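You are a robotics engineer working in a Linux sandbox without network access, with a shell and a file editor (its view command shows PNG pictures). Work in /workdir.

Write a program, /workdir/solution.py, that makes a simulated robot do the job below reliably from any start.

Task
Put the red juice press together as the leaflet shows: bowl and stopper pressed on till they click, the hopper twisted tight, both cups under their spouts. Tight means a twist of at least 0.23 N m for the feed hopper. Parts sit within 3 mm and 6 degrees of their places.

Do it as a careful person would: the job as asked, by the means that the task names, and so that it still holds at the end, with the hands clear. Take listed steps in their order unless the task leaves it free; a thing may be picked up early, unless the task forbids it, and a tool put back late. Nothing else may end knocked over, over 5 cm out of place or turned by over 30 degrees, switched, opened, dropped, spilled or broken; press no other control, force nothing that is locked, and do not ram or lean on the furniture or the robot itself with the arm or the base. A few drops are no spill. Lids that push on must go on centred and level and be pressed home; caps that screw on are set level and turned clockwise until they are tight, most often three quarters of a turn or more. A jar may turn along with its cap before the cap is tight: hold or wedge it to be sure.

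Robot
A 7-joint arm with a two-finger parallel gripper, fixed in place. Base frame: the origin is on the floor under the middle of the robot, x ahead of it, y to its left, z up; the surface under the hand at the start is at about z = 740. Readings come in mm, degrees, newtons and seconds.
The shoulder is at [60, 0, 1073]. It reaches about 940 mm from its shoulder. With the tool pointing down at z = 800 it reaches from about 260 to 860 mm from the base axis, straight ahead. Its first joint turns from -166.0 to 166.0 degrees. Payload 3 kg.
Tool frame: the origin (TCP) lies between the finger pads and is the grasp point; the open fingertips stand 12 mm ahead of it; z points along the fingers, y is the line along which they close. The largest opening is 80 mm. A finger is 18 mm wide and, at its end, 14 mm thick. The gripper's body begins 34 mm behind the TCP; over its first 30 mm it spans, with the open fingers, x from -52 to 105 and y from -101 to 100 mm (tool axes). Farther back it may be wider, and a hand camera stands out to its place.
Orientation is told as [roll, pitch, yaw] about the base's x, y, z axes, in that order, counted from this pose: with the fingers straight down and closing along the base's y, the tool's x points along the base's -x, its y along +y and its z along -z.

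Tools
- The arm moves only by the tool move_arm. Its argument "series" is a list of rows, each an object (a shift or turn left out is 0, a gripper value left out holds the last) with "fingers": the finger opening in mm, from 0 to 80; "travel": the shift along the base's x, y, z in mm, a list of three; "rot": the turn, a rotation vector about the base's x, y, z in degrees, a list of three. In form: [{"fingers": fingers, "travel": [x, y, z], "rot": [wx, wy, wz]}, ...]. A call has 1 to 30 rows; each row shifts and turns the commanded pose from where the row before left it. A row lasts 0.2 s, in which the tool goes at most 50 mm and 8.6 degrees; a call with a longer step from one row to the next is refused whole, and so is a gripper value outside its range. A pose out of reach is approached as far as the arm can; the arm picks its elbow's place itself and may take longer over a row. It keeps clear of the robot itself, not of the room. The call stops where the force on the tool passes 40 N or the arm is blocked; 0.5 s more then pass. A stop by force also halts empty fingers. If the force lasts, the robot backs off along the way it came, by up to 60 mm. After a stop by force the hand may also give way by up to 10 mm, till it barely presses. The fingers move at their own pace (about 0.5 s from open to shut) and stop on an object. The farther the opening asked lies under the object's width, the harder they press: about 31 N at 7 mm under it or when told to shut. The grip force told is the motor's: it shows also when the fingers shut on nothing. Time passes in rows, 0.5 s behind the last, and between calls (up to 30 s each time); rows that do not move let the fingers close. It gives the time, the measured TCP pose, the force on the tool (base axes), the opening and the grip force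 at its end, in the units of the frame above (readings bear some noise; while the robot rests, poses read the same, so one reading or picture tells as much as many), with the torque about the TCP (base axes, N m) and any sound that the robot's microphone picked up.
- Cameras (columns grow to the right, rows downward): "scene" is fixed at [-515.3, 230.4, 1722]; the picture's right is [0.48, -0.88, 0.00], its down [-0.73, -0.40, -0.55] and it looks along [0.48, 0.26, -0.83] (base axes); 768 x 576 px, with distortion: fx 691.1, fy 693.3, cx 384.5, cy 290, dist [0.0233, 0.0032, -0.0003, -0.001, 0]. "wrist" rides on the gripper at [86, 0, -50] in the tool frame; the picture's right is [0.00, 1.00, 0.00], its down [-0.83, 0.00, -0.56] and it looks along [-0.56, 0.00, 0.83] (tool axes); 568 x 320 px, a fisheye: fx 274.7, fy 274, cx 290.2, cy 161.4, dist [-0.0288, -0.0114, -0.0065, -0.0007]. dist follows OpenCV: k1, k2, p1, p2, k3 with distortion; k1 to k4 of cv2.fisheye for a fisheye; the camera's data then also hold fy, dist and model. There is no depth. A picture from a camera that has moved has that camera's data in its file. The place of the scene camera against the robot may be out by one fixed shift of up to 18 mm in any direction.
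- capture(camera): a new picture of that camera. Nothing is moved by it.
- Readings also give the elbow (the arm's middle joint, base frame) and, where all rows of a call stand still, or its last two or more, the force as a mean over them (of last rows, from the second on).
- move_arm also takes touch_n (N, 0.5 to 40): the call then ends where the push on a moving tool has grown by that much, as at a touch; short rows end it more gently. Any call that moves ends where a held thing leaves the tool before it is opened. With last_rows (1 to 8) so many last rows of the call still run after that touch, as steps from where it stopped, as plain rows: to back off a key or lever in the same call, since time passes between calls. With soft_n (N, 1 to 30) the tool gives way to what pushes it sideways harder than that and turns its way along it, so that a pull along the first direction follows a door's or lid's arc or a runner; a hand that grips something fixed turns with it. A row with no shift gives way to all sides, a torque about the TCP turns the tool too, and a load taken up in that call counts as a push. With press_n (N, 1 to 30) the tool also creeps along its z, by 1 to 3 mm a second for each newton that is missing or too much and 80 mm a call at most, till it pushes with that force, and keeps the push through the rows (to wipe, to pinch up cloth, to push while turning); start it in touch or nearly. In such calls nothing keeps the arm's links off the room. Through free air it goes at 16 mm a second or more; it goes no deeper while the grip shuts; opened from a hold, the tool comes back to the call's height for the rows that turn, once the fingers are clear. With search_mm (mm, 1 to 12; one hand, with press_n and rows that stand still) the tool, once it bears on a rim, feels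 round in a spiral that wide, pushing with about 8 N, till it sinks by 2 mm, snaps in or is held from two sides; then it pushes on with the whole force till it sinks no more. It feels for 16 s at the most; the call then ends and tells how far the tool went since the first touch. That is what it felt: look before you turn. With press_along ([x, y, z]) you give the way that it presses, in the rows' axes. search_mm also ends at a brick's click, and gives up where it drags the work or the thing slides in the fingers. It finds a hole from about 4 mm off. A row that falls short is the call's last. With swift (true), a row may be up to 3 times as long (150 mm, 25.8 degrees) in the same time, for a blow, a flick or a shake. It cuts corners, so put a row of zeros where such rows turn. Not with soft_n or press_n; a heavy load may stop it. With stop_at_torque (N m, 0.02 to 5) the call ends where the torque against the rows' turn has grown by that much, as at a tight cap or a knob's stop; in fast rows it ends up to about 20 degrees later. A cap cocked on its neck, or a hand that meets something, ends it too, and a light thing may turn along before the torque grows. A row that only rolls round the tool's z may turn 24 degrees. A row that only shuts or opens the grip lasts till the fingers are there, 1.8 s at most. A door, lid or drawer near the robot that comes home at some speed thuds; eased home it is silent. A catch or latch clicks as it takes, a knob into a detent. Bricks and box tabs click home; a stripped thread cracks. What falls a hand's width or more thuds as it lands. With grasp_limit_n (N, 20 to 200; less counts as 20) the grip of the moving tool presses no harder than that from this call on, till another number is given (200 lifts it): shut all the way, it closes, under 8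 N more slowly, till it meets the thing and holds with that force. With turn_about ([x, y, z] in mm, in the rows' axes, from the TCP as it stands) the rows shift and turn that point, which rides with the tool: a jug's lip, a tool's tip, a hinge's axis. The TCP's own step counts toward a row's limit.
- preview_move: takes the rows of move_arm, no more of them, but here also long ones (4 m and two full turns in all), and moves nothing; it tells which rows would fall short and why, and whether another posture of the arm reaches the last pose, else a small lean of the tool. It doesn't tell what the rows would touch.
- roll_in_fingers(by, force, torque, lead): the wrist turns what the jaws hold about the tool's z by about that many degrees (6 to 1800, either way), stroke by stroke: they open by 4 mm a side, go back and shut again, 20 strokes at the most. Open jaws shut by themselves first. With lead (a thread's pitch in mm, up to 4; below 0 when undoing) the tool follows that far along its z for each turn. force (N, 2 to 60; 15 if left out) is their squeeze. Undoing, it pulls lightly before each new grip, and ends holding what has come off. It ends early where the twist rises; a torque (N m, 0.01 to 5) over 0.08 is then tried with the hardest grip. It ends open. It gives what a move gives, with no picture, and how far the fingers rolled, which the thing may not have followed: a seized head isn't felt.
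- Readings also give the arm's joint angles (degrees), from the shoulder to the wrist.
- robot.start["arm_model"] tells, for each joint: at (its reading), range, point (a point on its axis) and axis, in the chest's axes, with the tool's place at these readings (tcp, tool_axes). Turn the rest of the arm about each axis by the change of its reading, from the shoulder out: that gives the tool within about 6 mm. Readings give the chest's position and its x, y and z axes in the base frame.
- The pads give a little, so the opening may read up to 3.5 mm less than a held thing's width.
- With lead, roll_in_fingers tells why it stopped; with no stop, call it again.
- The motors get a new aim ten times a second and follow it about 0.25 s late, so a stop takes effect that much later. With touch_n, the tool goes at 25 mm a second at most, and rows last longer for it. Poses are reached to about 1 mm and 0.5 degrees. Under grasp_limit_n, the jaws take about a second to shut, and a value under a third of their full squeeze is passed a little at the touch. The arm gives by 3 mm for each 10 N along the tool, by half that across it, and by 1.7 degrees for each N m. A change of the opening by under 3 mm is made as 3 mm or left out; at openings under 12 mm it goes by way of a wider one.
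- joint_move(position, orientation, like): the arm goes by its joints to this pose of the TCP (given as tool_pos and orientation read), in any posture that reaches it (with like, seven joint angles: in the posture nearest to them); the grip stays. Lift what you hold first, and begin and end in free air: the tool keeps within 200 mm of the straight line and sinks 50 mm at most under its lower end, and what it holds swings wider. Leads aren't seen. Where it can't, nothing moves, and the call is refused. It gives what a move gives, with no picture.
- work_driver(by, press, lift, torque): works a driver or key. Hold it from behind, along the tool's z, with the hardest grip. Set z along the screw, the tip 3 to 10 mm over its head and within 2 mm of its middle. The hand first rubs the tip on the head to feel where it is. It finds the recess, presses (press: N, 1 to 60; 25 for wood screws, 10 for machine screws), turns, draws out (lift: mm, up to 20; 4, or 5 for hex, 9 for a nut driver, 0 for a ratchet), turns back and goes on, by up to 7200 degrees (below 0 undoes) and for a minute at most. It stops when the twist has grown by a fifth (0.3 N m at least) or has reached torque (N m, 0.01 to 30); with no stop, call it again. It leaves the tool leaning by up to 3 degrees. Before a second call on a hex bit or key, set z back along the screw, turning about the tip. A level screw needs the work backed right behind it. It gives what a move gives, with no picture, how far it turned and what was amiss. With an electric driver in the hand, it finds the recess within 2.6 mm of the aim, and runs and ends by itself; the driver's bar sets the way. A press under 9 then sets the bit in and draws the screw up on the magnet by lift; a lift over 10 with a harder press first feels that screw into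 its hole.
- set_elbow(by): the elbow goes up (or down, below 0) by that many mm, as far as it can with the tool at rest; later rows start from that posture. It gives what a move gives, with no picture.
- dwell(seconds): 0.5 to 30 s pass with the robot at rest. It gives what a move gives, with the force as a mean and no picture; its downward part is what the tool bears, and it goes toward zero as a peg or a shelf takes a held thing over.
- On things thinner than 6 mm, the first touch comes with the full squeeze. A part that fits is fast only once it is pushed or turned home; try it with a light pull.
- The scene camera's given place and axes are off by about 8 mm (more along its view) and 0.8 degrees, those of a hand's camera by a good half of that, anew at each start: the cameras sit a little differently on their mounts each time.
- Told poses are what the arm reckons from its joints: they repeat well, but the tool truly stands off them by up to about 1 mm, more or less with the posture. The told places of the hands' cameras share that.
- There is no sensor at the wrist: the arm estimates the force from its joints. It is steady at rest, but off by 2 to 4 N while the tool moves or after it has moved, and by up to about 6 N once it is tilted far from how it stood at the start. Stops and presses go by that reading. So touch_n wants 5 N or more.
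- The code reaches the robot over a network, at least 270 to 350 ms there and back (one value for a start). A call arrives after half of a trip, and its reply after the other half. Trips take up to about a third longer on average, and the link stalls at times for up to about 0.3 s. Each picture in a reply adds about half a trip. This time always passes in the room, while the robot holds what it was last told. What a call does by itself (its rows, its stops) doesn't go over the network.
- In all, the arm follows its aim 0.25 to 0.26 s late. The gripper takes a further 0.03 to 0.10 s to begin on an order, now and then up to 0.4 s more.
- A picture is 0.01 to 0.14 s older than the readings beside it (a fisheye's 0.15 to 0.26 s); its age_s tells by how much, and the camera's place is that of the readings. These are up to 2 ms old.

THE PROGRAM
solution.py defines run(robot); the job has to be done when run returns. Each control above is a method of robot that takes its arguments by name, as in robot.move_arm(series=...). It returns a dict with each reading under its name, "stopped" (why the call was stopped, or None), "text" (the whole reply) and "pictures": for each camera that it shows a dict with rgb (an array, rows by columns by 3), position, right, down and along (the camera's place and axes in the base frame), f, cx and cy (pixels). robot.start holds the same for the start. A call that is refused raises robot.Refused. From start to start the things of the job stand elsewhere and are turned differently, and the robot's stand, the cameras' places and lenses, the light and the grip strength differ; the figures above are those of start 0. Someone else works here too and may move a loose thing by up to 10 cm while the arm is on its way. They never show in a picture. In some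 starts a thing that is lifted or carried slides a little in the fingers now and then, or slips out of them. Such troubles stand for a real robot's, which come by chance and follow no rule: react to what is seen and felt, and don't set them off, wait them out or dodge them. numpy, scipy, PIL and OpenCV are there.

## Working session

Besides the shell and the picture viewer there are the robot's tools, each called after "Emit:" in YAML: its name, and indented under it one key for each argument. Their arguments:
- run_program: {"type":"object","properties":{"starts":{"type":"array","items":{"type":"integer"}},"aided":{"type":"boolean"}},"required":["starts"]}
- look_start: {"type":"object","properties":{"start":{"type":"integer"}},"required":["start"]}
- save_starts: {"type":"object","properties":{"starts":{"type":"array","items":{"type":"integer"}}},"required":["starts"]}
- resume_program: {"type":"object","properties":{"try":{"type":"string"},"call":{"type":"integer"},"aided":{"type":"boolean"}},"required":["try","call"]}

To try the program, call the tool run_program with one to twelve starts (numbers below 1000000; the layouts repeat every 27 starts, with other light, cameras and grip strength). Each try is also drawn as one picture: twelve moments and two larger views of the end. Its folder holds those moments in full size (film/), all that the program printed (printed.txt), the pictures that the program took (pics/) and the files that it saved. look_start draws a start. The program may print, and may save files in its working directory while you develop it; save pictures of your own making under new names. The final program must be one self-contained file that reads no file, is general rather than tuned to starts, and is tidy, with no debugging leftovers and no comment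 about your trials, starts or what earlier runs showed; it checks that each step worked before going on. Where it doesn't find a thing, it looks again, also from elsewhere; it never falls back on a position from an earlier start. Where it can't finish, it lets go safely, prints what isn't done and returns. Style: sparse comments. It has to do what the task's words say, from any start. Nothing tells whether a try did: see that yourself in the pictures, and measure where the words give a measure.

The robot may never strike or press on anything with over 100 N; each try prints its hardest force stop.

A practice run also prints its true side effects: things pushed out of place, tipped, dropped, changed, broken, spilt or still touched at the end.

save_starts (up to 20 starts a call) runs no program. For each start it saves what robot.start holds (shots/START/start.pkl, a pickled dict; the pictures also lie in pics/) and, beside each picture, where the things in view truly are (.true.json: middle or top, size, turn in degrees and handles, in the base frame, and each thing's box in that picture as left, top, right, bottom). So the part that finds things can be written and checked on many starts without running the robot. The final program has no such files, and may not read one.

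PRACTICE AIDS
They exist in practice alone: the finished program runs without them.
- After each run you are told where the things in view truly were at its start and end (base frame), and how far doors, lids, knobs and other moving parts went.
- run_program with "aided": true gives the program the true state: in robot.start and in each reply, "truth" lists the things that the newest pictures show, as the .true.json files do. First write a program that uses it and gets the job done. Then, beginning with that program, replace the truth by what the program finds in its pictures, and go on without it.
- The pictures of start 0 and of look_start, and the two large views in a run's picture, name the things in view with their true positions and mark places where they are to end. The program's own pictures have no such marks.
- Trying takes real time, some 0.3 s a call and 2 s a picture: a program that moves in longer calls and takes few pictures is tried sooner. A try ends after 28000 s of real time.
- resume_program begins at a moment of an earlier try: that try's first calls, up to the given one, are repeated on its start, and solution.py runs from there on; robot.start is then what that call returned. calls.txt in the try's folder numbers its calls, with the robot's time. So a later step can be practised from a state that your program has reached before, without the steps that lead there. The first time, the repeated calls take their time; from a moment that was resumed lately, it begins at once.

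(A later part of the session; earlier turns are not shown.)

Emit:
run_program:
  starts: [318,319,320,321,322,323,324,325,326]

```text
start 318: the program ran to its end; ended at 852 s after 480 calls; force stops 0; side effects: none; picture: runs/071_start318/film.png
truly, at the start (base frame, mm): juicer motor middle [442.0, 556.0, 804.0], turned 136.0 degrees; juice cup middle [48.0, 543.0, 781.0], turned -102.0 degrees; pulp cup middle [454.0, 180.0, 784.0], turned 130.0 degrees; wiper cage middle [146.0, 623.0, 782.0], turned -55.0 degrees; strainer basket middle [606.0, 164.0, 785.0], turned 15.0 degrees; auger middle [447.0, 302.0, 784.0], turned 8.0 degrees; pusher middle [565.0, 370.0, 788.0], turned -40.0 degrees; juicing bowl middle [218.0, 748.0, 789.0], turned -45.0 degrees; feed hopper middle [756.0, 268.0, 785.0], turned 166.0 degrees; spout stopper middle [275.0, 629.0, 759.0], turned 105.0 degrees; white draining board middle [581.0, 281.0, 744.0], turned -42.0 degrees
truly, at the end (base frame, mm): juicer motor middle [442.0, 556.0, 804.0], turned 136.0 degrees; juice cup middle [530.0, 549.0, 788.0], turned -179.0 degrees; pulp cup middle [432.0, 644.0, 788.0], turned 167.0 degrees; pusher middle [422.0, 538.0, 968.0], turned -96.0 degrees; juicing bowl middle [431.0, 546.0, 879.0], turned 136.0 degrees; feed hopper middle [423.0, 537.0, 949.0], turned -53.0 degrees; spout stopper middle [502.0, 546.0, 868.0], turned -59.0 degrees
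stopper: it has moved
The juice press is assembled.

start 319: the program ran to its end; ended at 792 s after 450 calls; force stops 0; side effects: none; picture: runs/071_start319/film.png
truly, at the start (base frame, mm): juicer motor middle [349.0, 521.0, 804.0], turned -130.0 degrees; juice cup middle [38.0, 598.0, 784.0], turned -132.0 degrees; pulp cup middle [422.0, 291.0, 784.0], turned 178.0 degrees; wiper cage middle [52.0, 726.0, 782.0], turned -47.0 degrees; strainer basket middle [587.0, 162.0, 785.0], turned 78.0 degrees; auger middle [482.0, 352.0, 784.0], turned -49.0 degrees; pusher middle [545.0, 406.0, 788.0], turned 52.0 degrees; juicing bowl middle [200.0, 813.0, 789.0], turned -158.0 degrees; feed hopper middle [736.0, 335.0, 783.0], turned 93.0 degrees; spout stopper middle [-33.0, 805.0, 751.0], turned -178.0 degrees; white draining board middle [546.0, 309.0, 744.0], turned -49.0 degrees
truly, at the end (base frame, mm): juicer motor middle [349.0, 521.0, 804.0], turned -130.0 degrees; juice cup middle [350.0, 609.0, 788.0], turned -90.0 degrees; pulp cup middle [263.0, 504.0, 788.0], turned -9.0 degrees; pusher middle [370.0, 504.0, 968.0], turned 56.0 degrees; juicing bowl middle [361.0, 511.0, 879.0], turned -130.0 degrees; feed hopper middle [370.0, 504.0, 949.0], turned 148.0 degrees; spout stopper middle [356.0, 583.0, 868.0], turned -66.0 degrees
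The juice press is assembled.

start 320: the program ran to its end; ended at 859 s after 509 calls; force stops 0; side effects: none; picture: runs/071_start320/film.png
truly, at the start (base frame, mm): juicer motor middle [468.0, 485.0, 804.0], turned 54.0 degrees; juice cup middle [167.0, 439.0, 781.0], turned -178.0 degrees; pulp cup middle [522.0, 179.0, 784.0], turned -26.0 degrees; wiper cage middle [138.0, 749.0, 782.0], turned 90.0 degrees; strainer basket middle [657.0, 129.0, 785.0], turned 48.0 degrees; auger middle [491.0, 275.0, 784.0], turned 46.0 degrees; pusher middle [587.0, 240.0, 788.0], turned 25.0 degrees; juicing bowl middle [327.0, 677.0, 789.0], turned -142.0 degrees; feed hopper middle [807.0, 232.0, 783.0], turned -65.0 degrees; spout stopper middle [301.0, 554.0, 759.0], turned -40.0 degrees; teal draining board middle [226.0, 653.0, 744.0], turned -50.0 degrees
truly, at the end (base frame, mm): juicer motor middle [468.0, 485.0, 804.0], turned 54.0 degrees; juice cup middle [472.0, 397.0, 788.0], turned 15.0 degrees; pusher middle [446.0, 501.0, 968.0], turned 125.0 degrees; juicing bowl middle [456.0, 494.0, 879.0], turned 54.0 degrees; feed hopper middle [447.0, 501.0, 949.0], turned -108.0 degrees; spout stopper middle [466.0, 423.0, 868.0], turned 54.0 degrees
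wiper cage: it does not go in
The juice press is assembled.

start 321: the program ran to its end; ended at 870 s after 503 calls; force stops 0; side effects: none; picture: runs/071_start321/film.png
truly, at the start (base frame, mm): juicer motor middle [394.0, 565.0, 804.0], turned -46.0 degrees; juice cup middle [143.0, 571.0, 784.0], turned 35.0 degrees; pulp cup middle [564.0, 215.0, 784.0], turned -105.0 degrees; wiper cage middle [67.0, 745.0, 782.0], turned 100.0 degrees; strainer basket middle [636.0, 294.0, 785.0], turned 48.0 degrees; auger middle [539.0, 363.0, 784.0], turned 63.0 degrees; pusher middle [583.0, 490.0, 788.0], turned -2.0 degrees; juicing bowl middle [231.0, 854.0, 789.0], turned -66.0 degrees; feed hopper middle [736.0, 404.0, 785.0], turned -121.0 degrees; spout stopper middle [297.0, 704.0, 751.0], turned 30.0 degrees; white draining board middle [599.0, 324.0, 744.0], turned -37.0 degrees
truly, at the end (base frame, mm): juicer motor middle [394.0, 565.0, 804.0], turned -46.0 degrees; juice cup middle [308.0, 575.0, 788.0], turned -180.0 degrees; pulp cup middle [403.0, 478.0, 788.0], turned -139.0 degrees; pusher middle [414.0, 585.0, 968.0], turned 62.0 degrees; juicing bowl middle [405.0, 576.0, 879.0], turned -45.0 degrees; feed hopper middle [413.0, 584.0, 949.0], turned 0.0 degrees; spout stopper middle [334.0, 577.0, 868.0], turned 133.0 degrees
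The juice press is assembled.

start 322: the program ran to its end; ended at 818 s after 452 calls; force stops 0; side effects: none; picture: runs/071_start322/film.png
truly, at the start (base frame, mm): juicer motor middle [472.0, 501.0, 804.0], turned 145.0 degrees; juice cup middle [36.0, 599.0, 784.0], turned -85.0 degrees; pulp cup middle [426.0, 232.0, 782.0], turned 140.0 degrees; wiper cage middle [197.0, 814.0, 782.0], turned -30.0 degrees; strainer basket middle [652.0, 183.0, 785.0], turned 61.0 degrees; auger middle [714.0, 63.0, 780.0], turned -165.0 degrees; pusher middle [644.0, 361.0, 788.0], turned -72.0 degrees; juicing bowl middle [320.0, 698.0, 789.0], turned 151.0 degrees; feed hopper middle [814.0, 268.0, 784.0], turned -160.0 degrees; spout stopper middle [210.0, 554.0, 759.0], turned 48.0 degrees
truly, at the end (base frame, mm): juicer motor middle [472.0, 501.0, 804.0], turned 145.0 degrees; juice cup middle [559.0, 507.0, 788.0], turned -61.0 degrees; pulp cup middle [449.0, 585.0, 788.0], turned -146.0 degrees; pusher middle [457.0, 479.0, 968.0], turned -79.0 degrees; juicing bowl middle [463.0, 488.0, 879.0], turned 145.0 degrees; feed hopper middle [457.0, 479.0, 949.0], turned -72.0 degrees; spout stopper middle [534.0, 500.0, 868.0], turned -23.0 degrees
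The juice press is assembled.

start 323: the program ran to its end; ended at 770 s after 444 calls; force stops 0; side effects: none; picture: runs/071_start323/film.png
truly, at the start (base frame, mm): juicer motor middle [382.0, 462.0, 804.0], turned 37.0 degrees; juice cup middle [104.0, 568.0, 784.0], turned -151.0 degrees; pulp cup middle [434.0, 219.0, 784.0], turned 62.0 degrees; wiper cage middle [13.0, 709.0, 782.0], turned 6.0 degrees; strainer basket middle [635.0, 202.0, 785.0], turned -137.0 degrees; auger middle [524.0, 281.0, 784.0], turned 37.0 degrees; pusher middle [610.0, 386.0, 788.0], turned 128.0 degrees; juicing bowl middle [300.0, 709.0, 789.0], turned 34.0 degrees; feed hopper middle [742.0, 320.0, 785.0], turned 90.0 degrees; spout stopper middle [93.0, 795.0, 759.0], turned 105.0 degrees
truly, at the end (base frame, mm): juicer motor middle [382.0, 461.0, 804.0], turned 37.0 degrees; juice cup middle [361.0, 376.0, 788.0], turned 118.0 degrees; pusher middle [366.0, 483.0, 968.0], turned 149.0 degrees; juicing bowl middle [373.0, 474.0, 879.0], turned 37.0 degrees; feed hopper middle [366.0, 483.0, 949.0], turned 20.0 degrees; spout stopper middle [362.0, 403.0, 868.0], turned 98.0 degrees
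The juice press is assembled.

start 324: the program ran to its end; ended at 907 s after 483 calls; force stops 0; side effects: none; picture: runs/071_start324/film.png
truly, at the start (base frame, mm): juicer motor middle [65.0, 488.0, 804.0], turned 0.0 degrees; juice cup middle [-143.0, 318.0, 784.0], turned -90.0 degrees; pulp cup middle [472.0, 318.0, 784.0], turned 161.0 degrees; wiper cage middle [-259.0, 378.0, 782.0], turned 67.0 degrees; strainer basket middle [460.0, 453.0, 785.0], turned -175.0 degrees; auger middle [308.0, 397.0, 784.0], turned 94.0 degrees; pusher middle [273.0, 516.0, 788.0], turned -91.0 degrees; juicing bowl middle [-344.0, 583.0, 789.0], turned 87.0 degrees; feed hopper middle [457.0, 620.0, 785.0], turned -53.0 degrees; spout stopper middle [-110.0, 535.0, 759.0], turned 116.0 degrees; white draining board middle [374.0, 448.0, 744.0], turned -2.0 degrees
truly, at the end (base frame, mm): juicer motor middle [65.0, 488.0, 804.0], turned 0.0 degrees; juice cup middle [-2.0, 433.0, 788.0], turned 81.0 degrees; pulp cup middle [133.0, 433.0, 788.0], turned -100.0 degrees; pusher middle [64.0, 515.0, 968.0], turned -126.0 degrees; juicing bowl middle [65.0, 504.0, 879.0], turned 1.0 degrees; feed hopper middle [64.0, 515.0, 949.0], turned -36.0 degrees; spout stopper middle [14.0, 453.0, 868.0], turned -128.0 degrees
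pulp cup: it has moved
The juice press is assembled.

start 325: the program ran to its end; ended at 786 s after 450 calls; force stops 0; side effects: none; picture: runs/071_start325/film.png
truly, at the start (base frame, mm): juicer motor middle [453.0, 462.0, 804.0], turned 135.0 degrees; juice cup middle [84.0, 489.0, 784.0], turned 140.0 degrees; pulp cup middle [442.0, 181.0, 784.0], turned -49.0 degrees; wiper cage middle [47.0, 610.0, 782.0], turned 60.0 degrees; strainer basket middle [566.0, 90.0, 785.0], turned -142.0 degrees; auger middle [534.0, 269.0, 784.0], turned 160.0 degrees; pusher middle [614.0, 352.0, 788.0], turned 162.0 degrees; juicing bowl middle [204.0, 729.0, 789.0], turned 61.0 degrees; feed hopper middle [759.0, 192.0, 784.0], turned 99.0 degrees; spout stopper middle [363.0, 592.0, 751.0], turned -51.0 degrees; white draining board middle [585.0, 193.0, 744.0], turned -49.0 degrees
truly, at the end (base frame, mm): juicer motor middle [453.0, 462.0, 804.0], turned 135.0 degrees; juice cup middle [541.0, 454.0, 788.0], turned 163.0 degrees; pulp cup middle [443.0, 549.0, 788.0], turned -12.0 degrees; pusher middle [434.0, 443.0, 968.0], turned 162.0 degrees; juicing bowl middle [443.0, 451.0, 879.0], turned 136.0 degrees; feed hopper middle [435.0, 443.0, 949.0], turned -158.0 degrees; spout stopper middle [514.0, 451.0, 868.0], turned 164.0 degrees
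The juice press is assembled.

start 326: the program ran to its end; ended at 2408 s after 1437 calls; force stops 0; side effects: none; picture: runs/071_start326/film.png
truly, at the start (base frame, mm): juicer motor middle [493.0, 636.0, 804.0], turned -139.0 degrees; juice cup middle [164.0, 614.0, 784.0], turned 137.0 degrees; pulp cup middle [499.0, 315.0, 784.0], turned -92.0 degrees; wiper cage middle [89.0, 819.0, 781.0], turned -61.0 degrees; strainer basket middle [716.0, 164.0, 782.0], turned -130.0 degrees; auger middle [602.0, 514.0, 776.0], turned 128.0 degrees; pusher middle [698.0, 460.0, 788.0], turned -52.0 degrees; juicing bowl middle [324.0, 808.0, 789.0], turned -44.0 degrees; feed hopper middle [791.0, 321.0, 785.0], turned -119.0 degrees; spout stopper middle [240.0, 735.0, 759.0], turned 73.0 degrees
truly, at the end (base frame, mm): juicer motor middle [421.0, 589.0, 804.0], turned -157.0 degrees; juice cup middle [463.0, 666.0, 788.0], turned -137.0 degrees; pulp cup middle [337.0, 613.0, 788.0], turned 12.0 degrees; pusher middle [433.0, 564.0, 968.0], turned 159.0 degrees; juicing bowl middle [427.0, 575.0, 879.0], turned -157.0 degrees; feed hopper middle [432.0, 564.0, 949.0], turned -1.0 degrees; spout stopper middle [454.0, 641.0, 869.0], turned 134.0 degrees; juicer leaflet middle [558.0, 921.0, 873.0], turned -43.0 degrees; teal draining board middle [220.0, 772.0, 744.0], turned -49.0 degrees
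stopper: it was not found
stopper: it was not found
stopper: it was not found
stopper: it was not found
stopper: it was not found
stopper: it was not found
stopper: it was not found
stopper: it was not found
stopper: it was not found
stopper: it was not found
stopper: it was not found
stopper: it was not found
stopper: it was not found
stopper: it was not found
stopper: it was not found
stopper: it was not found
Not done: stopper
```

```bash
cd /workdir && sed -n 420,860p solution.py
```

```text
    g = np.einsum('ni,nij->nj', normal, D)
    G = g @ view.axes
    J = np.c_[G @ frame, np.radians(np.cross(points - about, G)) @ frame, -g, np.radians(np.cross(g, q))]
    offsets = np.arange(-reach - 0.5, reach + 0.6, 0.5)
    line = uv[:, None] + normal[:, None] * offsets[:, None]
    gx, gy, nx, ny = view.sample(view.gx, line), view.sample(view.gy, line), normal[:, :1, None], normal[:, 1:, None]
    across, along = np.sqrt(((gx * nx + gy * ny) ** 2).mean(-1)), np.sqrt(((gx * ny - gy * nx) ** 2).mean(-1))
    a, b, c = across[:, :-2], across[:, 1:-1], across[:, 2:]
    strength = np.where((b >= a) & (b > c), np.maximum(b - along[:, 1:-1], 0), 0) ** 2
    where = offsets[1:-1] + np.clip(0.25 * (a - c) / (a - 2 * b + c - 1e-9), -0.25, 0.25)
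    strength = strength / (strength + 0.018 ** 2)
    best = np.argsort(-strength, axis=1)[:, :reach + 1]
    return J, np.take_along_axis(where, best, 1), np.take_along_axis(strength, best, 1)


def fit(shape, T, views, spread, reaches=(8, 3), about=None, frame=np.eye(3)):
    """Moves the shape onto the edges in the views; returns its pose and the share of its outline that is matched.

    The spread says how far it may shift and turn in the frame's axes; six more numbers free the camera mount.
    """
    spread, random, total, quality = np.array(spread, float) + 1e-4, np.random.default_rng(1), np.zeros(len(spread)), 0.0
    about = carry(T, shape.middle) if about is None else about
    for reach in reaches:
        found = [p for p in (edge_profiles(view, shape, T, about, frame, reach) for view in views) if p]
        if not found:
            return T, 0.0
        J, where, strength = (np.vstack(part) for part in zip(*found))
        J, x = J[:, :len(spread)], np.zeros(len(spread))
        if reach > 3:
            some, offsets = slice(None, None, len(J) // 500 + 1), np.arange(-reach - 1, reach + 1.1, 0.5)
            sigma = np.minimum(spread, 0.6 * reach / (np.sqrt((J ** 2).mean(0)) + 1e-6))
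            samples = random.normal(size=(1200, len(x))) * sigma
            for width in np.geomspace(reach / 4 + 0.5, 0.8, 6):
                table = (strength[some, None] * np.exp(-0.5 * ((where[some, None] - offsets[:, None]) / width) ** 2)).max(2)
                cell = np.clip(np.rint((samples @ J[some].T - offsets[0]) * 2), 0, len(offsets) - 1).astype(int)
                score = table[np.arange(len(table)), cell].mean(1) - 0.002 * (((total + samples) / spread) ** 2).sum(1)
                elite = samples[np.argsort(-score)[:30]]
                x = elite[0]
                samples = elite[random.integers(12, size=1200)] + random.normal(size=(1200, 30)) @ (elite - elite.mean(0)) / 8
                samples[0] = x
        for width in (1.2, 1.2, 1, 1, 1, 0.9, 0.9, 0.8, 0.8, 0.8):
            weights = strength * np.exp(-0.5 * ((where - (J @ x)[:, None]) / width) ** 2)
            best = np.arange(len(J)), weights.argmax(1)
            w, prior = weights[best], 4 / spread ** 2
            x = np.linalg.solve(J.T @ (J * w[:, None]) + np.diag(prior), J.T @ (w * where[best]) - prior * total)
        spin, quality = turn(frame @ x[3:6]), w.mean()
        T = pose(about + frame @ x[:3] + spin @ (T[:3, 3] - about), spin @ T[:3, :3])
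        about, total = about + frame @ x[:3], total + x
        if len(x) > 6:
            views[0].mount += x[6:]
    return T, quality


def fit_turn(shape, T, views):
    """Fits just the turn round the shape's own axis, as little of its outline shows that."""
    return fit(shape, T, views, [0, 0, 0, 0, 0, 8], (16, 4), frame=T[:3, :3])


def colour_cast(motor, views):
    """How far the camera tints the motor's grey top."""
    top = carry(motor, bands((30, 98), (45, 98)))
    seen = np.vstack([view.sample(view.colour, view.project(top))[0] for view in nearest_views(views, top[0], 8)])
    return np.clip(np.median(seen, 0) - [0.01, -0.015, 0], -0.15, 0.15) * [1, 1, 0]


def red_spots(picture, height):
    """Where the larger red patches of a scene picture lie at that height, the largest first."""
    rgb = cv2.GaussianBlur(picture['rgb'].astype(np.float32), (0, 0), 1.5) + 8
    red = np.uint8((rgb[..., 0] > 2.3 * rgb[..., 1]) & (rgb[..., 0] > 45))
    _, _, stats, middles = cv2.connectedComponentsWithStats(red)
    K = np.array([[picture['f'], 0, picture['cx']], [0, picture['fy'], picture['cy']], [0, 0, 1]])
    spots = []
    for i in 1 + np.argsort(-stats[1:, cv2.CC_STAT_AREA]):
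        if stats[i, cv2.CC_STAT_AREA] > 100:
            x, y = cv2.undistortPoints(middles[i].reshape(1, 1, 2), K, np.array(picture['dist'])).ravel()
            ray = np.array([x, y, 1]) @ [picture['right'], picture['down'], picture['along']]
            spots.append(picture['position'] + ray * (height - picture['position'][2]) / ray[2])
    return spots


# ---------------------------------------------------------------- the arm

class Kinematics:
    def __init__(self, start):
        model, chest = start['arm_model'], np.array(start['chest axes']).T
        self.zero, self.range = np.array(model['at']), np.array(model['range'])
        self.points = np.array(model['point']) @ chest.T + start['chest position']
        self.axes = unit(np.array(model['axis']) @ chest.T)
        self.tcp = chest @ model['tcp'] + start['chest position']
        self.tool = chest @ np.array(model['tool_axes']).T
        self.shoulder = self.points[0]

    def forward(self, joints):
        R, t, points, axes = np.tile(np.eye(3), (len(joints), 1, 1)), np.zeros((len(joints), 3)), [], []
        for point, axis, angle in zip(self.points, self.axes, (joints - self.zero).T):
            points.append(R @ point + t)
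            axes.append(R @ axis)
            R = R @ turn(angle[:, None] * axis)
            t = points[-1] - R @ point
        return R @ self.tcp + t, R @ self.tool, np.stack(points, 1), np.stack(axes, 1)

    def links(self, joints):
        tcp, tool, points, axes = self.forward(joints)
        forearm = points[:, 5, None] - FOREARM[:, :1] * axes[:, 4, None] + FOREARM[:, 1:] * axes[:, 5, None]
        return np.concatenate([forearm, tcp[:, None] - tool[:, None, :, 2] * [[200], [250]]], 1)

    def solve(self, poses):
        """Elbow-up postures for the poses, and how many degrees each has to spare (below 0: out of reach)."""
        place, axes = poses[:, :3, 3], poses[:, :3, :3]
        joints = np.tile([0.0, 25, 0, 105, 0, 50, 0], (len(poses), 1))
        joints[:, 0] = heading(place - self.shoulder)
        joints[:, 6] = wrap(joints[:, 0] - yaw_and_swing(axes)[0], -45)
        for step in range(24):
            tcp, tool, points, hinges = self.forward(joints)
            error = np.c_[(place - tcp) / 300, np.radians(turn_of(axes @ tool.transpose(0, 2, 1)))]
            J = np.concatenate([np.cross(hinges, tcp[:, None] - points) / 300, hinges], 2).transpose(0, 2, 1)
            pull = -np.radians(joints) * [0, 0, 0.5, 0, 0.15, 0, 0] * (step < 18)
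            wanted = error[..., None] - J @ pull[..., None]
            move = pull + (J.transpose(0, 2, 1) @ np.linalg.solve(J @ J.transpose(0, 2, 1) + 2e-4 * np.eye(6), wanted))[..., 0]
            joints = joints + np.degrees(move * np.minimum(1, 0.4 / (np.abs(move).max(1, keepdims=True) + 1e-9)))
            joints[:, 3] = np.maximum(joints[:, 3], 30)
        low, high = self.range.T.copy()
        low[3:6], high[4] = (38, -100, 6), 100
        spare = np.minimum(joints - low, high - joints).min(1) - 4
        return joints, np.where(np.linalg.norm(error, axis=1) < 0.005, spare, -90)


class Arm:
    def __init__(self, robot):
        self.robot, self.kinematics = robot, Kinematics(robot.start)
        self.reply, self.held_width, self.snaps, self.popped = robot.start, None, 0, False
        self.aim = self.tool

    @property
    def tool(self):
        axes = Rotation.from_euler('xyz', self.reply['orientation'], degrees=True).as_matrix()
        return pose(self.reply['tool_pos'], axes @ FINGERS_DOWN)

    @property
    def force(self):
        return np.array(self.reply['ft_force'])

    def bearing(self, place):
        return heading(place - self.kinematics.shoulder)

    def distance(self, place):
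        return np.linalg.norm((place - self.kinematics.shoulder)[..., :2], axis=-1)

    def listen(self, reply):
        """A catch snaps as it takes and pops as it opens."""
        heard = str(reply.get('heard'))
        self.snaps += 'snap' in heard
        self.popped |= 'pop' in heard
        return reply

    def capture(self, camera):
        return self.listen(self.robot.capture(camera=camera))['pictures'][camera]

    def note(self, reply):
        self.reply = self.listen(reply)
        if reply['stopped'] or any(key.startswith('out of reach') for key in reply):
            self.aim = self.tool
        if self.held_width is not None and ('left the tool' in str(reply['stopped']) or abs(reply['opening'] - self.held_width) > 2.8):
            self.held_width = None
            raise Trouble('it slipped out of the fingers')
        return reply['stopped']

    def rows_to(self, poses, speed):
        rows, last = [], self.aim
        for T in poses:
            shift, spin = T[:3, 3] - last[:3, 3], turn_of(T[:3, :3] @ last[:3, :3].T)
            # Far round to the side, the elbow needs time to keep clear of the robot's body.
            slower = 2 if abs(self.bearing(T[:3, 3])) > 105 else 1
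            count = int(slower * max(np.linalg.norm(shift) / speed, np.linalg.norm(spin) / 8.5)) + 1
            rows += [{'travel': (shift / count).tolist(), 'rot': (spin / count).tolist()}] * count
            last = T
        return rows

    def move(self, *poses, speed=40, swerves=2, **options):
        """Goes straight from pose to pose; tells why it stopped, if it did."""
        rows = self.rows_to(poses, speed)
        self.aim = poses[-1]
        for first in range(0, len(rows), 30):
            if self.note(self.robot.move_arm(series=rows[first:first + 30], **options)):
                break
        if swerves and "robot's body" in str(self.reply['stopped']):
            # Lowering the elbow swings the forearm away from the robot's mast.
            self.note(self.robot.set_elbow(by=-30))
            nearest = np.argmin([max(self.offset(T)) for T in poses])
            return self.move(*poses[nearest:], speed=speed, swerves=swerves - 1, **options)
        return self.reply['stopped']

    def touch(self, place, speed, force=6):
        """Goes straight for the place, without turning; tells whether something stopped it."""
        start, way = self.aim, unit(place - self.aim[:3, 3])
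        stopped = self.move(pose(place, start[:3, :3]), speed=speed, touch_n=force)
        if "row's line" in str(stopped):
            self.aim = shifted(start, way * (way @ (self.tool - start)[:3, 3]))
        return bool(stopped)

    def sync(self, tool):
        """In free air the tool stands at its aim, so a reading corrects what is known of that."""
        share = 0.5 if self.is_at(self.aim, 1.5) else 1.0
        spin = turn(share * turn_of(tool[:3, :3] @ self.aim[:3, :3].T))
        self.aim = pose((self.aim + share * (tool - self.aim))[:3, 3], spin @ self.aim[:3, :3])

    def raise_elbow(self):
        """The elbow drifts sideways over many moves, but the room for the forearm is judged with it up."""
        joints = np.array([self.reply['joint angles'], self.kinematics.solve(self.aim[None])[0][0]])
        elbows = self.kinematics.forward(joints)[2][:, 3]
        # With the upper arm near the vertical, this would turn the shoulder half round.
        if apart(*elbows) > 60 and joints[:, 1].min() > 15:
            self.note(self.robot.set_elbow(by=100))

    def fingers(self, opening):
        """Moves the fingers and waits till they rest."""
        for _ in range(4):
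            before = self.reply['opening']
            self.note(self.robot.move_arm(series=[{'fingers': float(opening)}]))
            if min(abs(self.reply['opening'] - before), abs(self.reply['opening'] - opening)) < 0.6:
                break

    def pushing(self):
        """The way to press so that the yielding arm pushes straight down."""
        return unit(polar(-0.13, self.bearing(self.aim[:3, 3]), -1))

    def bear_down(self, force):
        """Pushes down from a touch, up to that force or till a catch takes."""
        snaps, idle = self.snaps, self.force[2]
        for _ in range(12):
            missing = min(force + idle, 35) - self.force[2]
            if missing < 2 or self.snaps > snaps or self.move(shifted(self.aim, self.pushing() * min(missing / 2.6, 3)), speed=2):
                break

    def press_home(self):
        start = self.aim
        self.bear_down(33)
        self.move(pose([*start[:2, 3], self.tool[2, 3] + 0.5], start[:3, :3]), speed=5)

    def pull_up(self, height):
        goal = self.tool[2, 3] + height
        for _ in range(14):
            if self.tool[2, 3] > goal or self.move(shifted(self.aim, -2 * self.pushing()), speed=1):
                break

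    def twist(self, angle, axis, force, torque, pace=3.0):
        """Turns the tool round an upright axis while it presses down; tells whether the torque stopped it."""
        count = int(np.ceil(abs(angle) / pace))
        poses = [turned(self.aim, angle * (i + 1) / count, axis) for i in range(count)]
        stopped = self.move(*poses, press_n=force, press_along=self.pushing().tolist(), stop_at_torque=torque)
        return 'torque' in str(stopped)

    def ease_off(self):
        """Takes the push off after a twist."""
        for _ in range(4):
            if self.force[2] > 4:
                self.move(shifted(self.aim, -self.pushing() * (self.force[2] - 1) / 2.4), speed=5)
        self.aim = self.tool

    def can_follow(self, poses):
        rows = self.rows_to(poses, 400)
        try:
            return 'would fall short' not in self.listen(self.robot.preview_move(series=self.merged(rows)))
        except self.robot.Refused:
            return False

    @staticmethod
    def merged(rows):
        """Joins equal rows into long ones."""
        groups = []
        for row in rows:
            if groups and groups[-1][0] is row:
                groups[-1][1] += 1
            else:
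                groups.append([row, 1])
        return [{key: [v * count for v in row[key]] for key in row} for row, count in groups]

    def arc(self, start, goal, fineness=1):
        """Poses on a curve round the shoulder, turning the way that the last joint allows."""
        ends, shoulder = [], self.kinematics.shoulder
        joint7 = self.reply['joint angles'][6]
        for T, middle in ((start, -joint7), (goal, 45)):
            yaw, tip = yaw_and_swing(T[:3, :3])
            bearing = self.bearing(T[:3, 3])
            ends.append(np.r_[self.distance(T[:3, 3]), bearing, T[2, 3], wrap(yaw - bearing, middle), tip])
        count = int(fineness * (np.abs(ends[1] - ends[0])[:4] / [120, 12, 120, 40]).max()) + 1
        return [pose(polar(*v[:3]) + shoulder * [1, 1, 0], turn(v[4:]) @ tool_axes(v[1] + v[3]))
                for v in np.linspace(*ends, count + 1)[1:]]

    def change_posture(self, T, like=None):
        angles = Rotation.from_matrix(T[:3, :3] @ FINGERS_DOWN).as_euler('xyz', degrees=True)
        options = {} if like is None else {'like': like.tolist()}
        try:
            reply = self.robot.joint_move(position=T[:3, 3].tolist(), orientation=angles.tolist(), **options)
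        except self.robot.Refused:
            return False
        self.aim = T
        return not self.note(reply)

    def offset(self, T):
        return apart(self.tool[:3, 3], T[:3, 3]), np.linalg.norm(turn_of(self.tool[:3, :3] @ T[:3, :3].T))

    def is_at(self, T, within):
        return max(self.offset(T)) < within


# ---------------------------------------------------------------- the parts

class Grip:
    """A place on a part for the pads, which meet it so far ahead of the TCP. Inner grips spread the fingers."""

    def __init__(self, height, width, cost=0.0, radius=0.0, ahead=0.0, inner=False):
        self.height, self.width, self.cost, self.radius, self.ahead, self.inner = height, width, cost, radius, ahead, inner
        self.loose = width - 22 if inner else min(80, width + 20)
        self.tight = min(80, width + 9) if inner else 0

    def grasp(self, lean):
        return backed(pose((0, self.radius, self.height), tool_axes(0, lean)), self.ahead)

    def suits(self, shape, lean):
        T = self.grasp(lean)
        coming = min(shape.distance(carry(backed(T, by), hand_skin(self.loose, 3))).min() for by in (0, 8, 16, 28))
        holding = shape.distance(carry(T, hand_skin(self.width + (-9 if self.inner else 7), 3))).min()
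        return coming > 2 and holding > 0 and (abs(lean) <= 25 or not self.inner)


class Part:
    """The seat is its place on the motor; it comes into that from so far above. Rests are the tilts that it can lie at."""

    def __init__(self, name, shape, seat=(0, 0, 0), entry=0, grips=(), rests=(), plain=None):
        self.name, self.shape, self.seat, self.entry, self.grips, self.rests = name, shape, pose(seat), entry, grips, rests
        self.plain, self.is_keyed = plain or shape, shape is BOWL
        self.rim = {BOWL: 2, STRAINER: 4, AUGER: 17, STOPPER: 5}.get(shape, entry)
        self.pose, self.home, self.lost_at, self.seated, self.failed_grasps, self.misses = None, None, None, False, [], 0
        self.clicks = shape in (BOWL, STOPPER)
        self.is_fast = not self.clicks and shape is not HOPPER

    @property
    def middle(self):
        return carry(self.pose, self.shape.middle)

    @property
    def least_score(self):
        """The longer it is missed, the poorer a match will do."""
        return max(0.1 - 0.012 * self.misses, 0.05)

    @cached_property
    def holds(self):
        leans = np.r_[-170:-50:10, -50:50:5, 50:181:10]
        return [(grip, lean) for grip in self.grips for lean in leans if grip.suits(self.plain, lean)]

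    def spin_for(self, grasp):
        """The turn round its own axis, if that is free, which brings the pads onto the y axis of a goal."""
        return pose(axes=rz(0 if self.is_keyed else 90 - heading(grasp[:3, 1])))


def wall_grips(height, radius, thickness, cost, ahead=3):
    return [Grip(height, thickness, cost, side * radius, ahead) for side in (-1, 1)]


def leaflet_steps():
    cup = [Grip(49, 55.6), Grip(57, 56.2, 0.7), Grip(64, 56.4, 1.5), Grip(36, 54.6, 1), Grip(10, 52.6, 4)]
    bowl = [Grip(74, 75.8, ahead=6, inner=True), Grip(75, 75.8, 1, ahead=7, inner=True), *wall_grips(75, 53.9, 3.2, 8)]
    cage = [Grip(62, 65.9, ahead=5, inner=True), *wall_grips(63, 48.6, 4.7, 8), *wall_grips(3, 48.6, 4.7, 10)]
    strainer = [Grip(69, 51, ahead=3.5, inner=True), *wall_grips(69, 42.1, 6.2, 8), Grip(12, 69, 10, ahead=4)]
    return [
        Part('juice cup', JUICE_CUP, (*GREEN_RING, 12), 7, cup, (88, 180)),
        Part('pulp cup', PULP_CUP, (*GREY_RING, 12), 7, cup, (88, 180)),
        Part('bowl', BOWL, (0, 0, 98), 30, bowl, (90, 180), PLAIN_BOWL),
        Part('wiper cage', CAGE, (0, 0, 103), 77, cage, (90, 180)),
        Part('strainer', STRAINER, (0, 0, 103), 77, strainer, (79, 180)),
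        Part('auger', AUGER, (0, 0, 111), 69, [Grip(66, 13.5, ahead=4), Grip(67, 13.5, 1, ahead=6), Grip(22, 55, 6, ahead=4)], (70, 90, 116), PLAIN_AUGER),
        Part('hopper', HOPPER, (0, 0, 172), 10, [Grip(54, 48.3), Grip(70, 55, 6, ahead=3)], (118,)),
        Part('pusher', PUSHER, (0, 0, 188), 58, [Grip(73, 26.8, ahead=4), Grip(74, 26.8, 1, ahead=6), Grip(30, 38.6, 5), Grip(8, 38.6, 6)], (80, 130, 180)),
        Part('stopper', STOPPER, (*SOCKET, 117), 8, [Grip(19, 17.6, ahead=3.5), Grip(19, 17.6, 3, ahead=6), Grip(12.5, 17.6, 6, ahead=10.5)], (90, 180))]


# ---------------------------------------------------------------- what stands where

def best_of(scored):
    return max(scored, key=lambda entry: entry[0])


def alike(stances, stance):
    return [max(tilt, stance[0]) < 30 or (tilt == stance[0] and abs(wrap(towards - stance[1])) < 50) for tilt, towards in stances]


class Bench:
    def __init__(self, kinematics):
        self.kinematics, self.area = kinematics, None
        self.motor, self.leaflet, self.parts = Part('motor', MOTOR), Part('leaflet', LEAFLET), leaflet_steps()
        self.bowl, self.hopper, self.pusher, self.stopper = (p for p in self.parts if p.shape in (BOWL, HOPPER, PUSHER, STOPPER))

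    def things(self, but=None):
        return [thing for thing in (self.motor, self.leaflet, *self.parts) if thing.pose is not None and thing is not but]

    def seat(self, part):
        return self.motor.pose @ part.seat

    def is_on_press(self, part):
        return part.pose is not None and apart(part.middle[:2], self.seat(part)[:2, 3]) < 25

    def shift_motor(self, T):
        for part in self.parts:
            if self.is_on_press(part):
                part.pose = T @ inverse(self.motor.pose) @ part.pose
        self.motor.pose = T

    def fence(self, points):
        """The hand keeps over the area between the shoulder and these points, as walls may stand beyond it."""
        self.area = ConvexHull(np.vstack([points, self.kinematics.shoulder])[:, :2]).equations

    def outside(self, points):
        return (points[..., :2] @ self.area[:, :2].T + self.area[:, 2]).max(-1)

    def clearance(self, points, but=None, most=40):
        """For each set of points, how near it comes to any thing."""
        nearest = np.full(points.shape[:-1], most, np.float32)
        low, high = points.min(-2), points.max(-2)
        for thing in self.things(but):
            middle, size = thing.middle, thing.shape.size + most
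            for i in np.flatnonzero(apart(np.clip(middle, low, high), middle) < size):
                near = apart(points[i], middle) < size
                distance = thing.shape.distance(carry(inverse(thing.pose), points[i, near]))
                nearest[i, near] = np.minimum(nearest[i, near], distance)
        return nearest.min(-1)

    def arm_room(self, joints, but=None):
        return self.clearance(self.kinematics.links(joints), but, FOREARM_RADIUS + 50) - FOREARM_RADIUS

    def judge(self, tools, body, but=None, floor=BOARD, room=2.5, rise=0):
        """The cost of each tool pose; infinite if it is out of reach, also when raised, or the body has no room."""
        cost, lean = np.full(len(tools), np.inf), between(tools[:, :3, 2], -UP)
        lowest = tools[:, 2, 3] + (tools[:, 2, :3] @ body.T).min(1)
        good = np.flatnonzero((lean < 52) & (lowest > floor + 1))
        if len(good):
            raised = tools[good] + np.outer([0, 0, rise, 0], [0, 0, 0, 1])
            joints, spare = self.kinematics.solve(np.vstack([tools[good], raised]))
            spare = spare.reshape(2, -1).min(0)
            good, joints, spare = (a[spare > 0] for a in (good, joints[:len(good)], spare))
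        if len(good):
```

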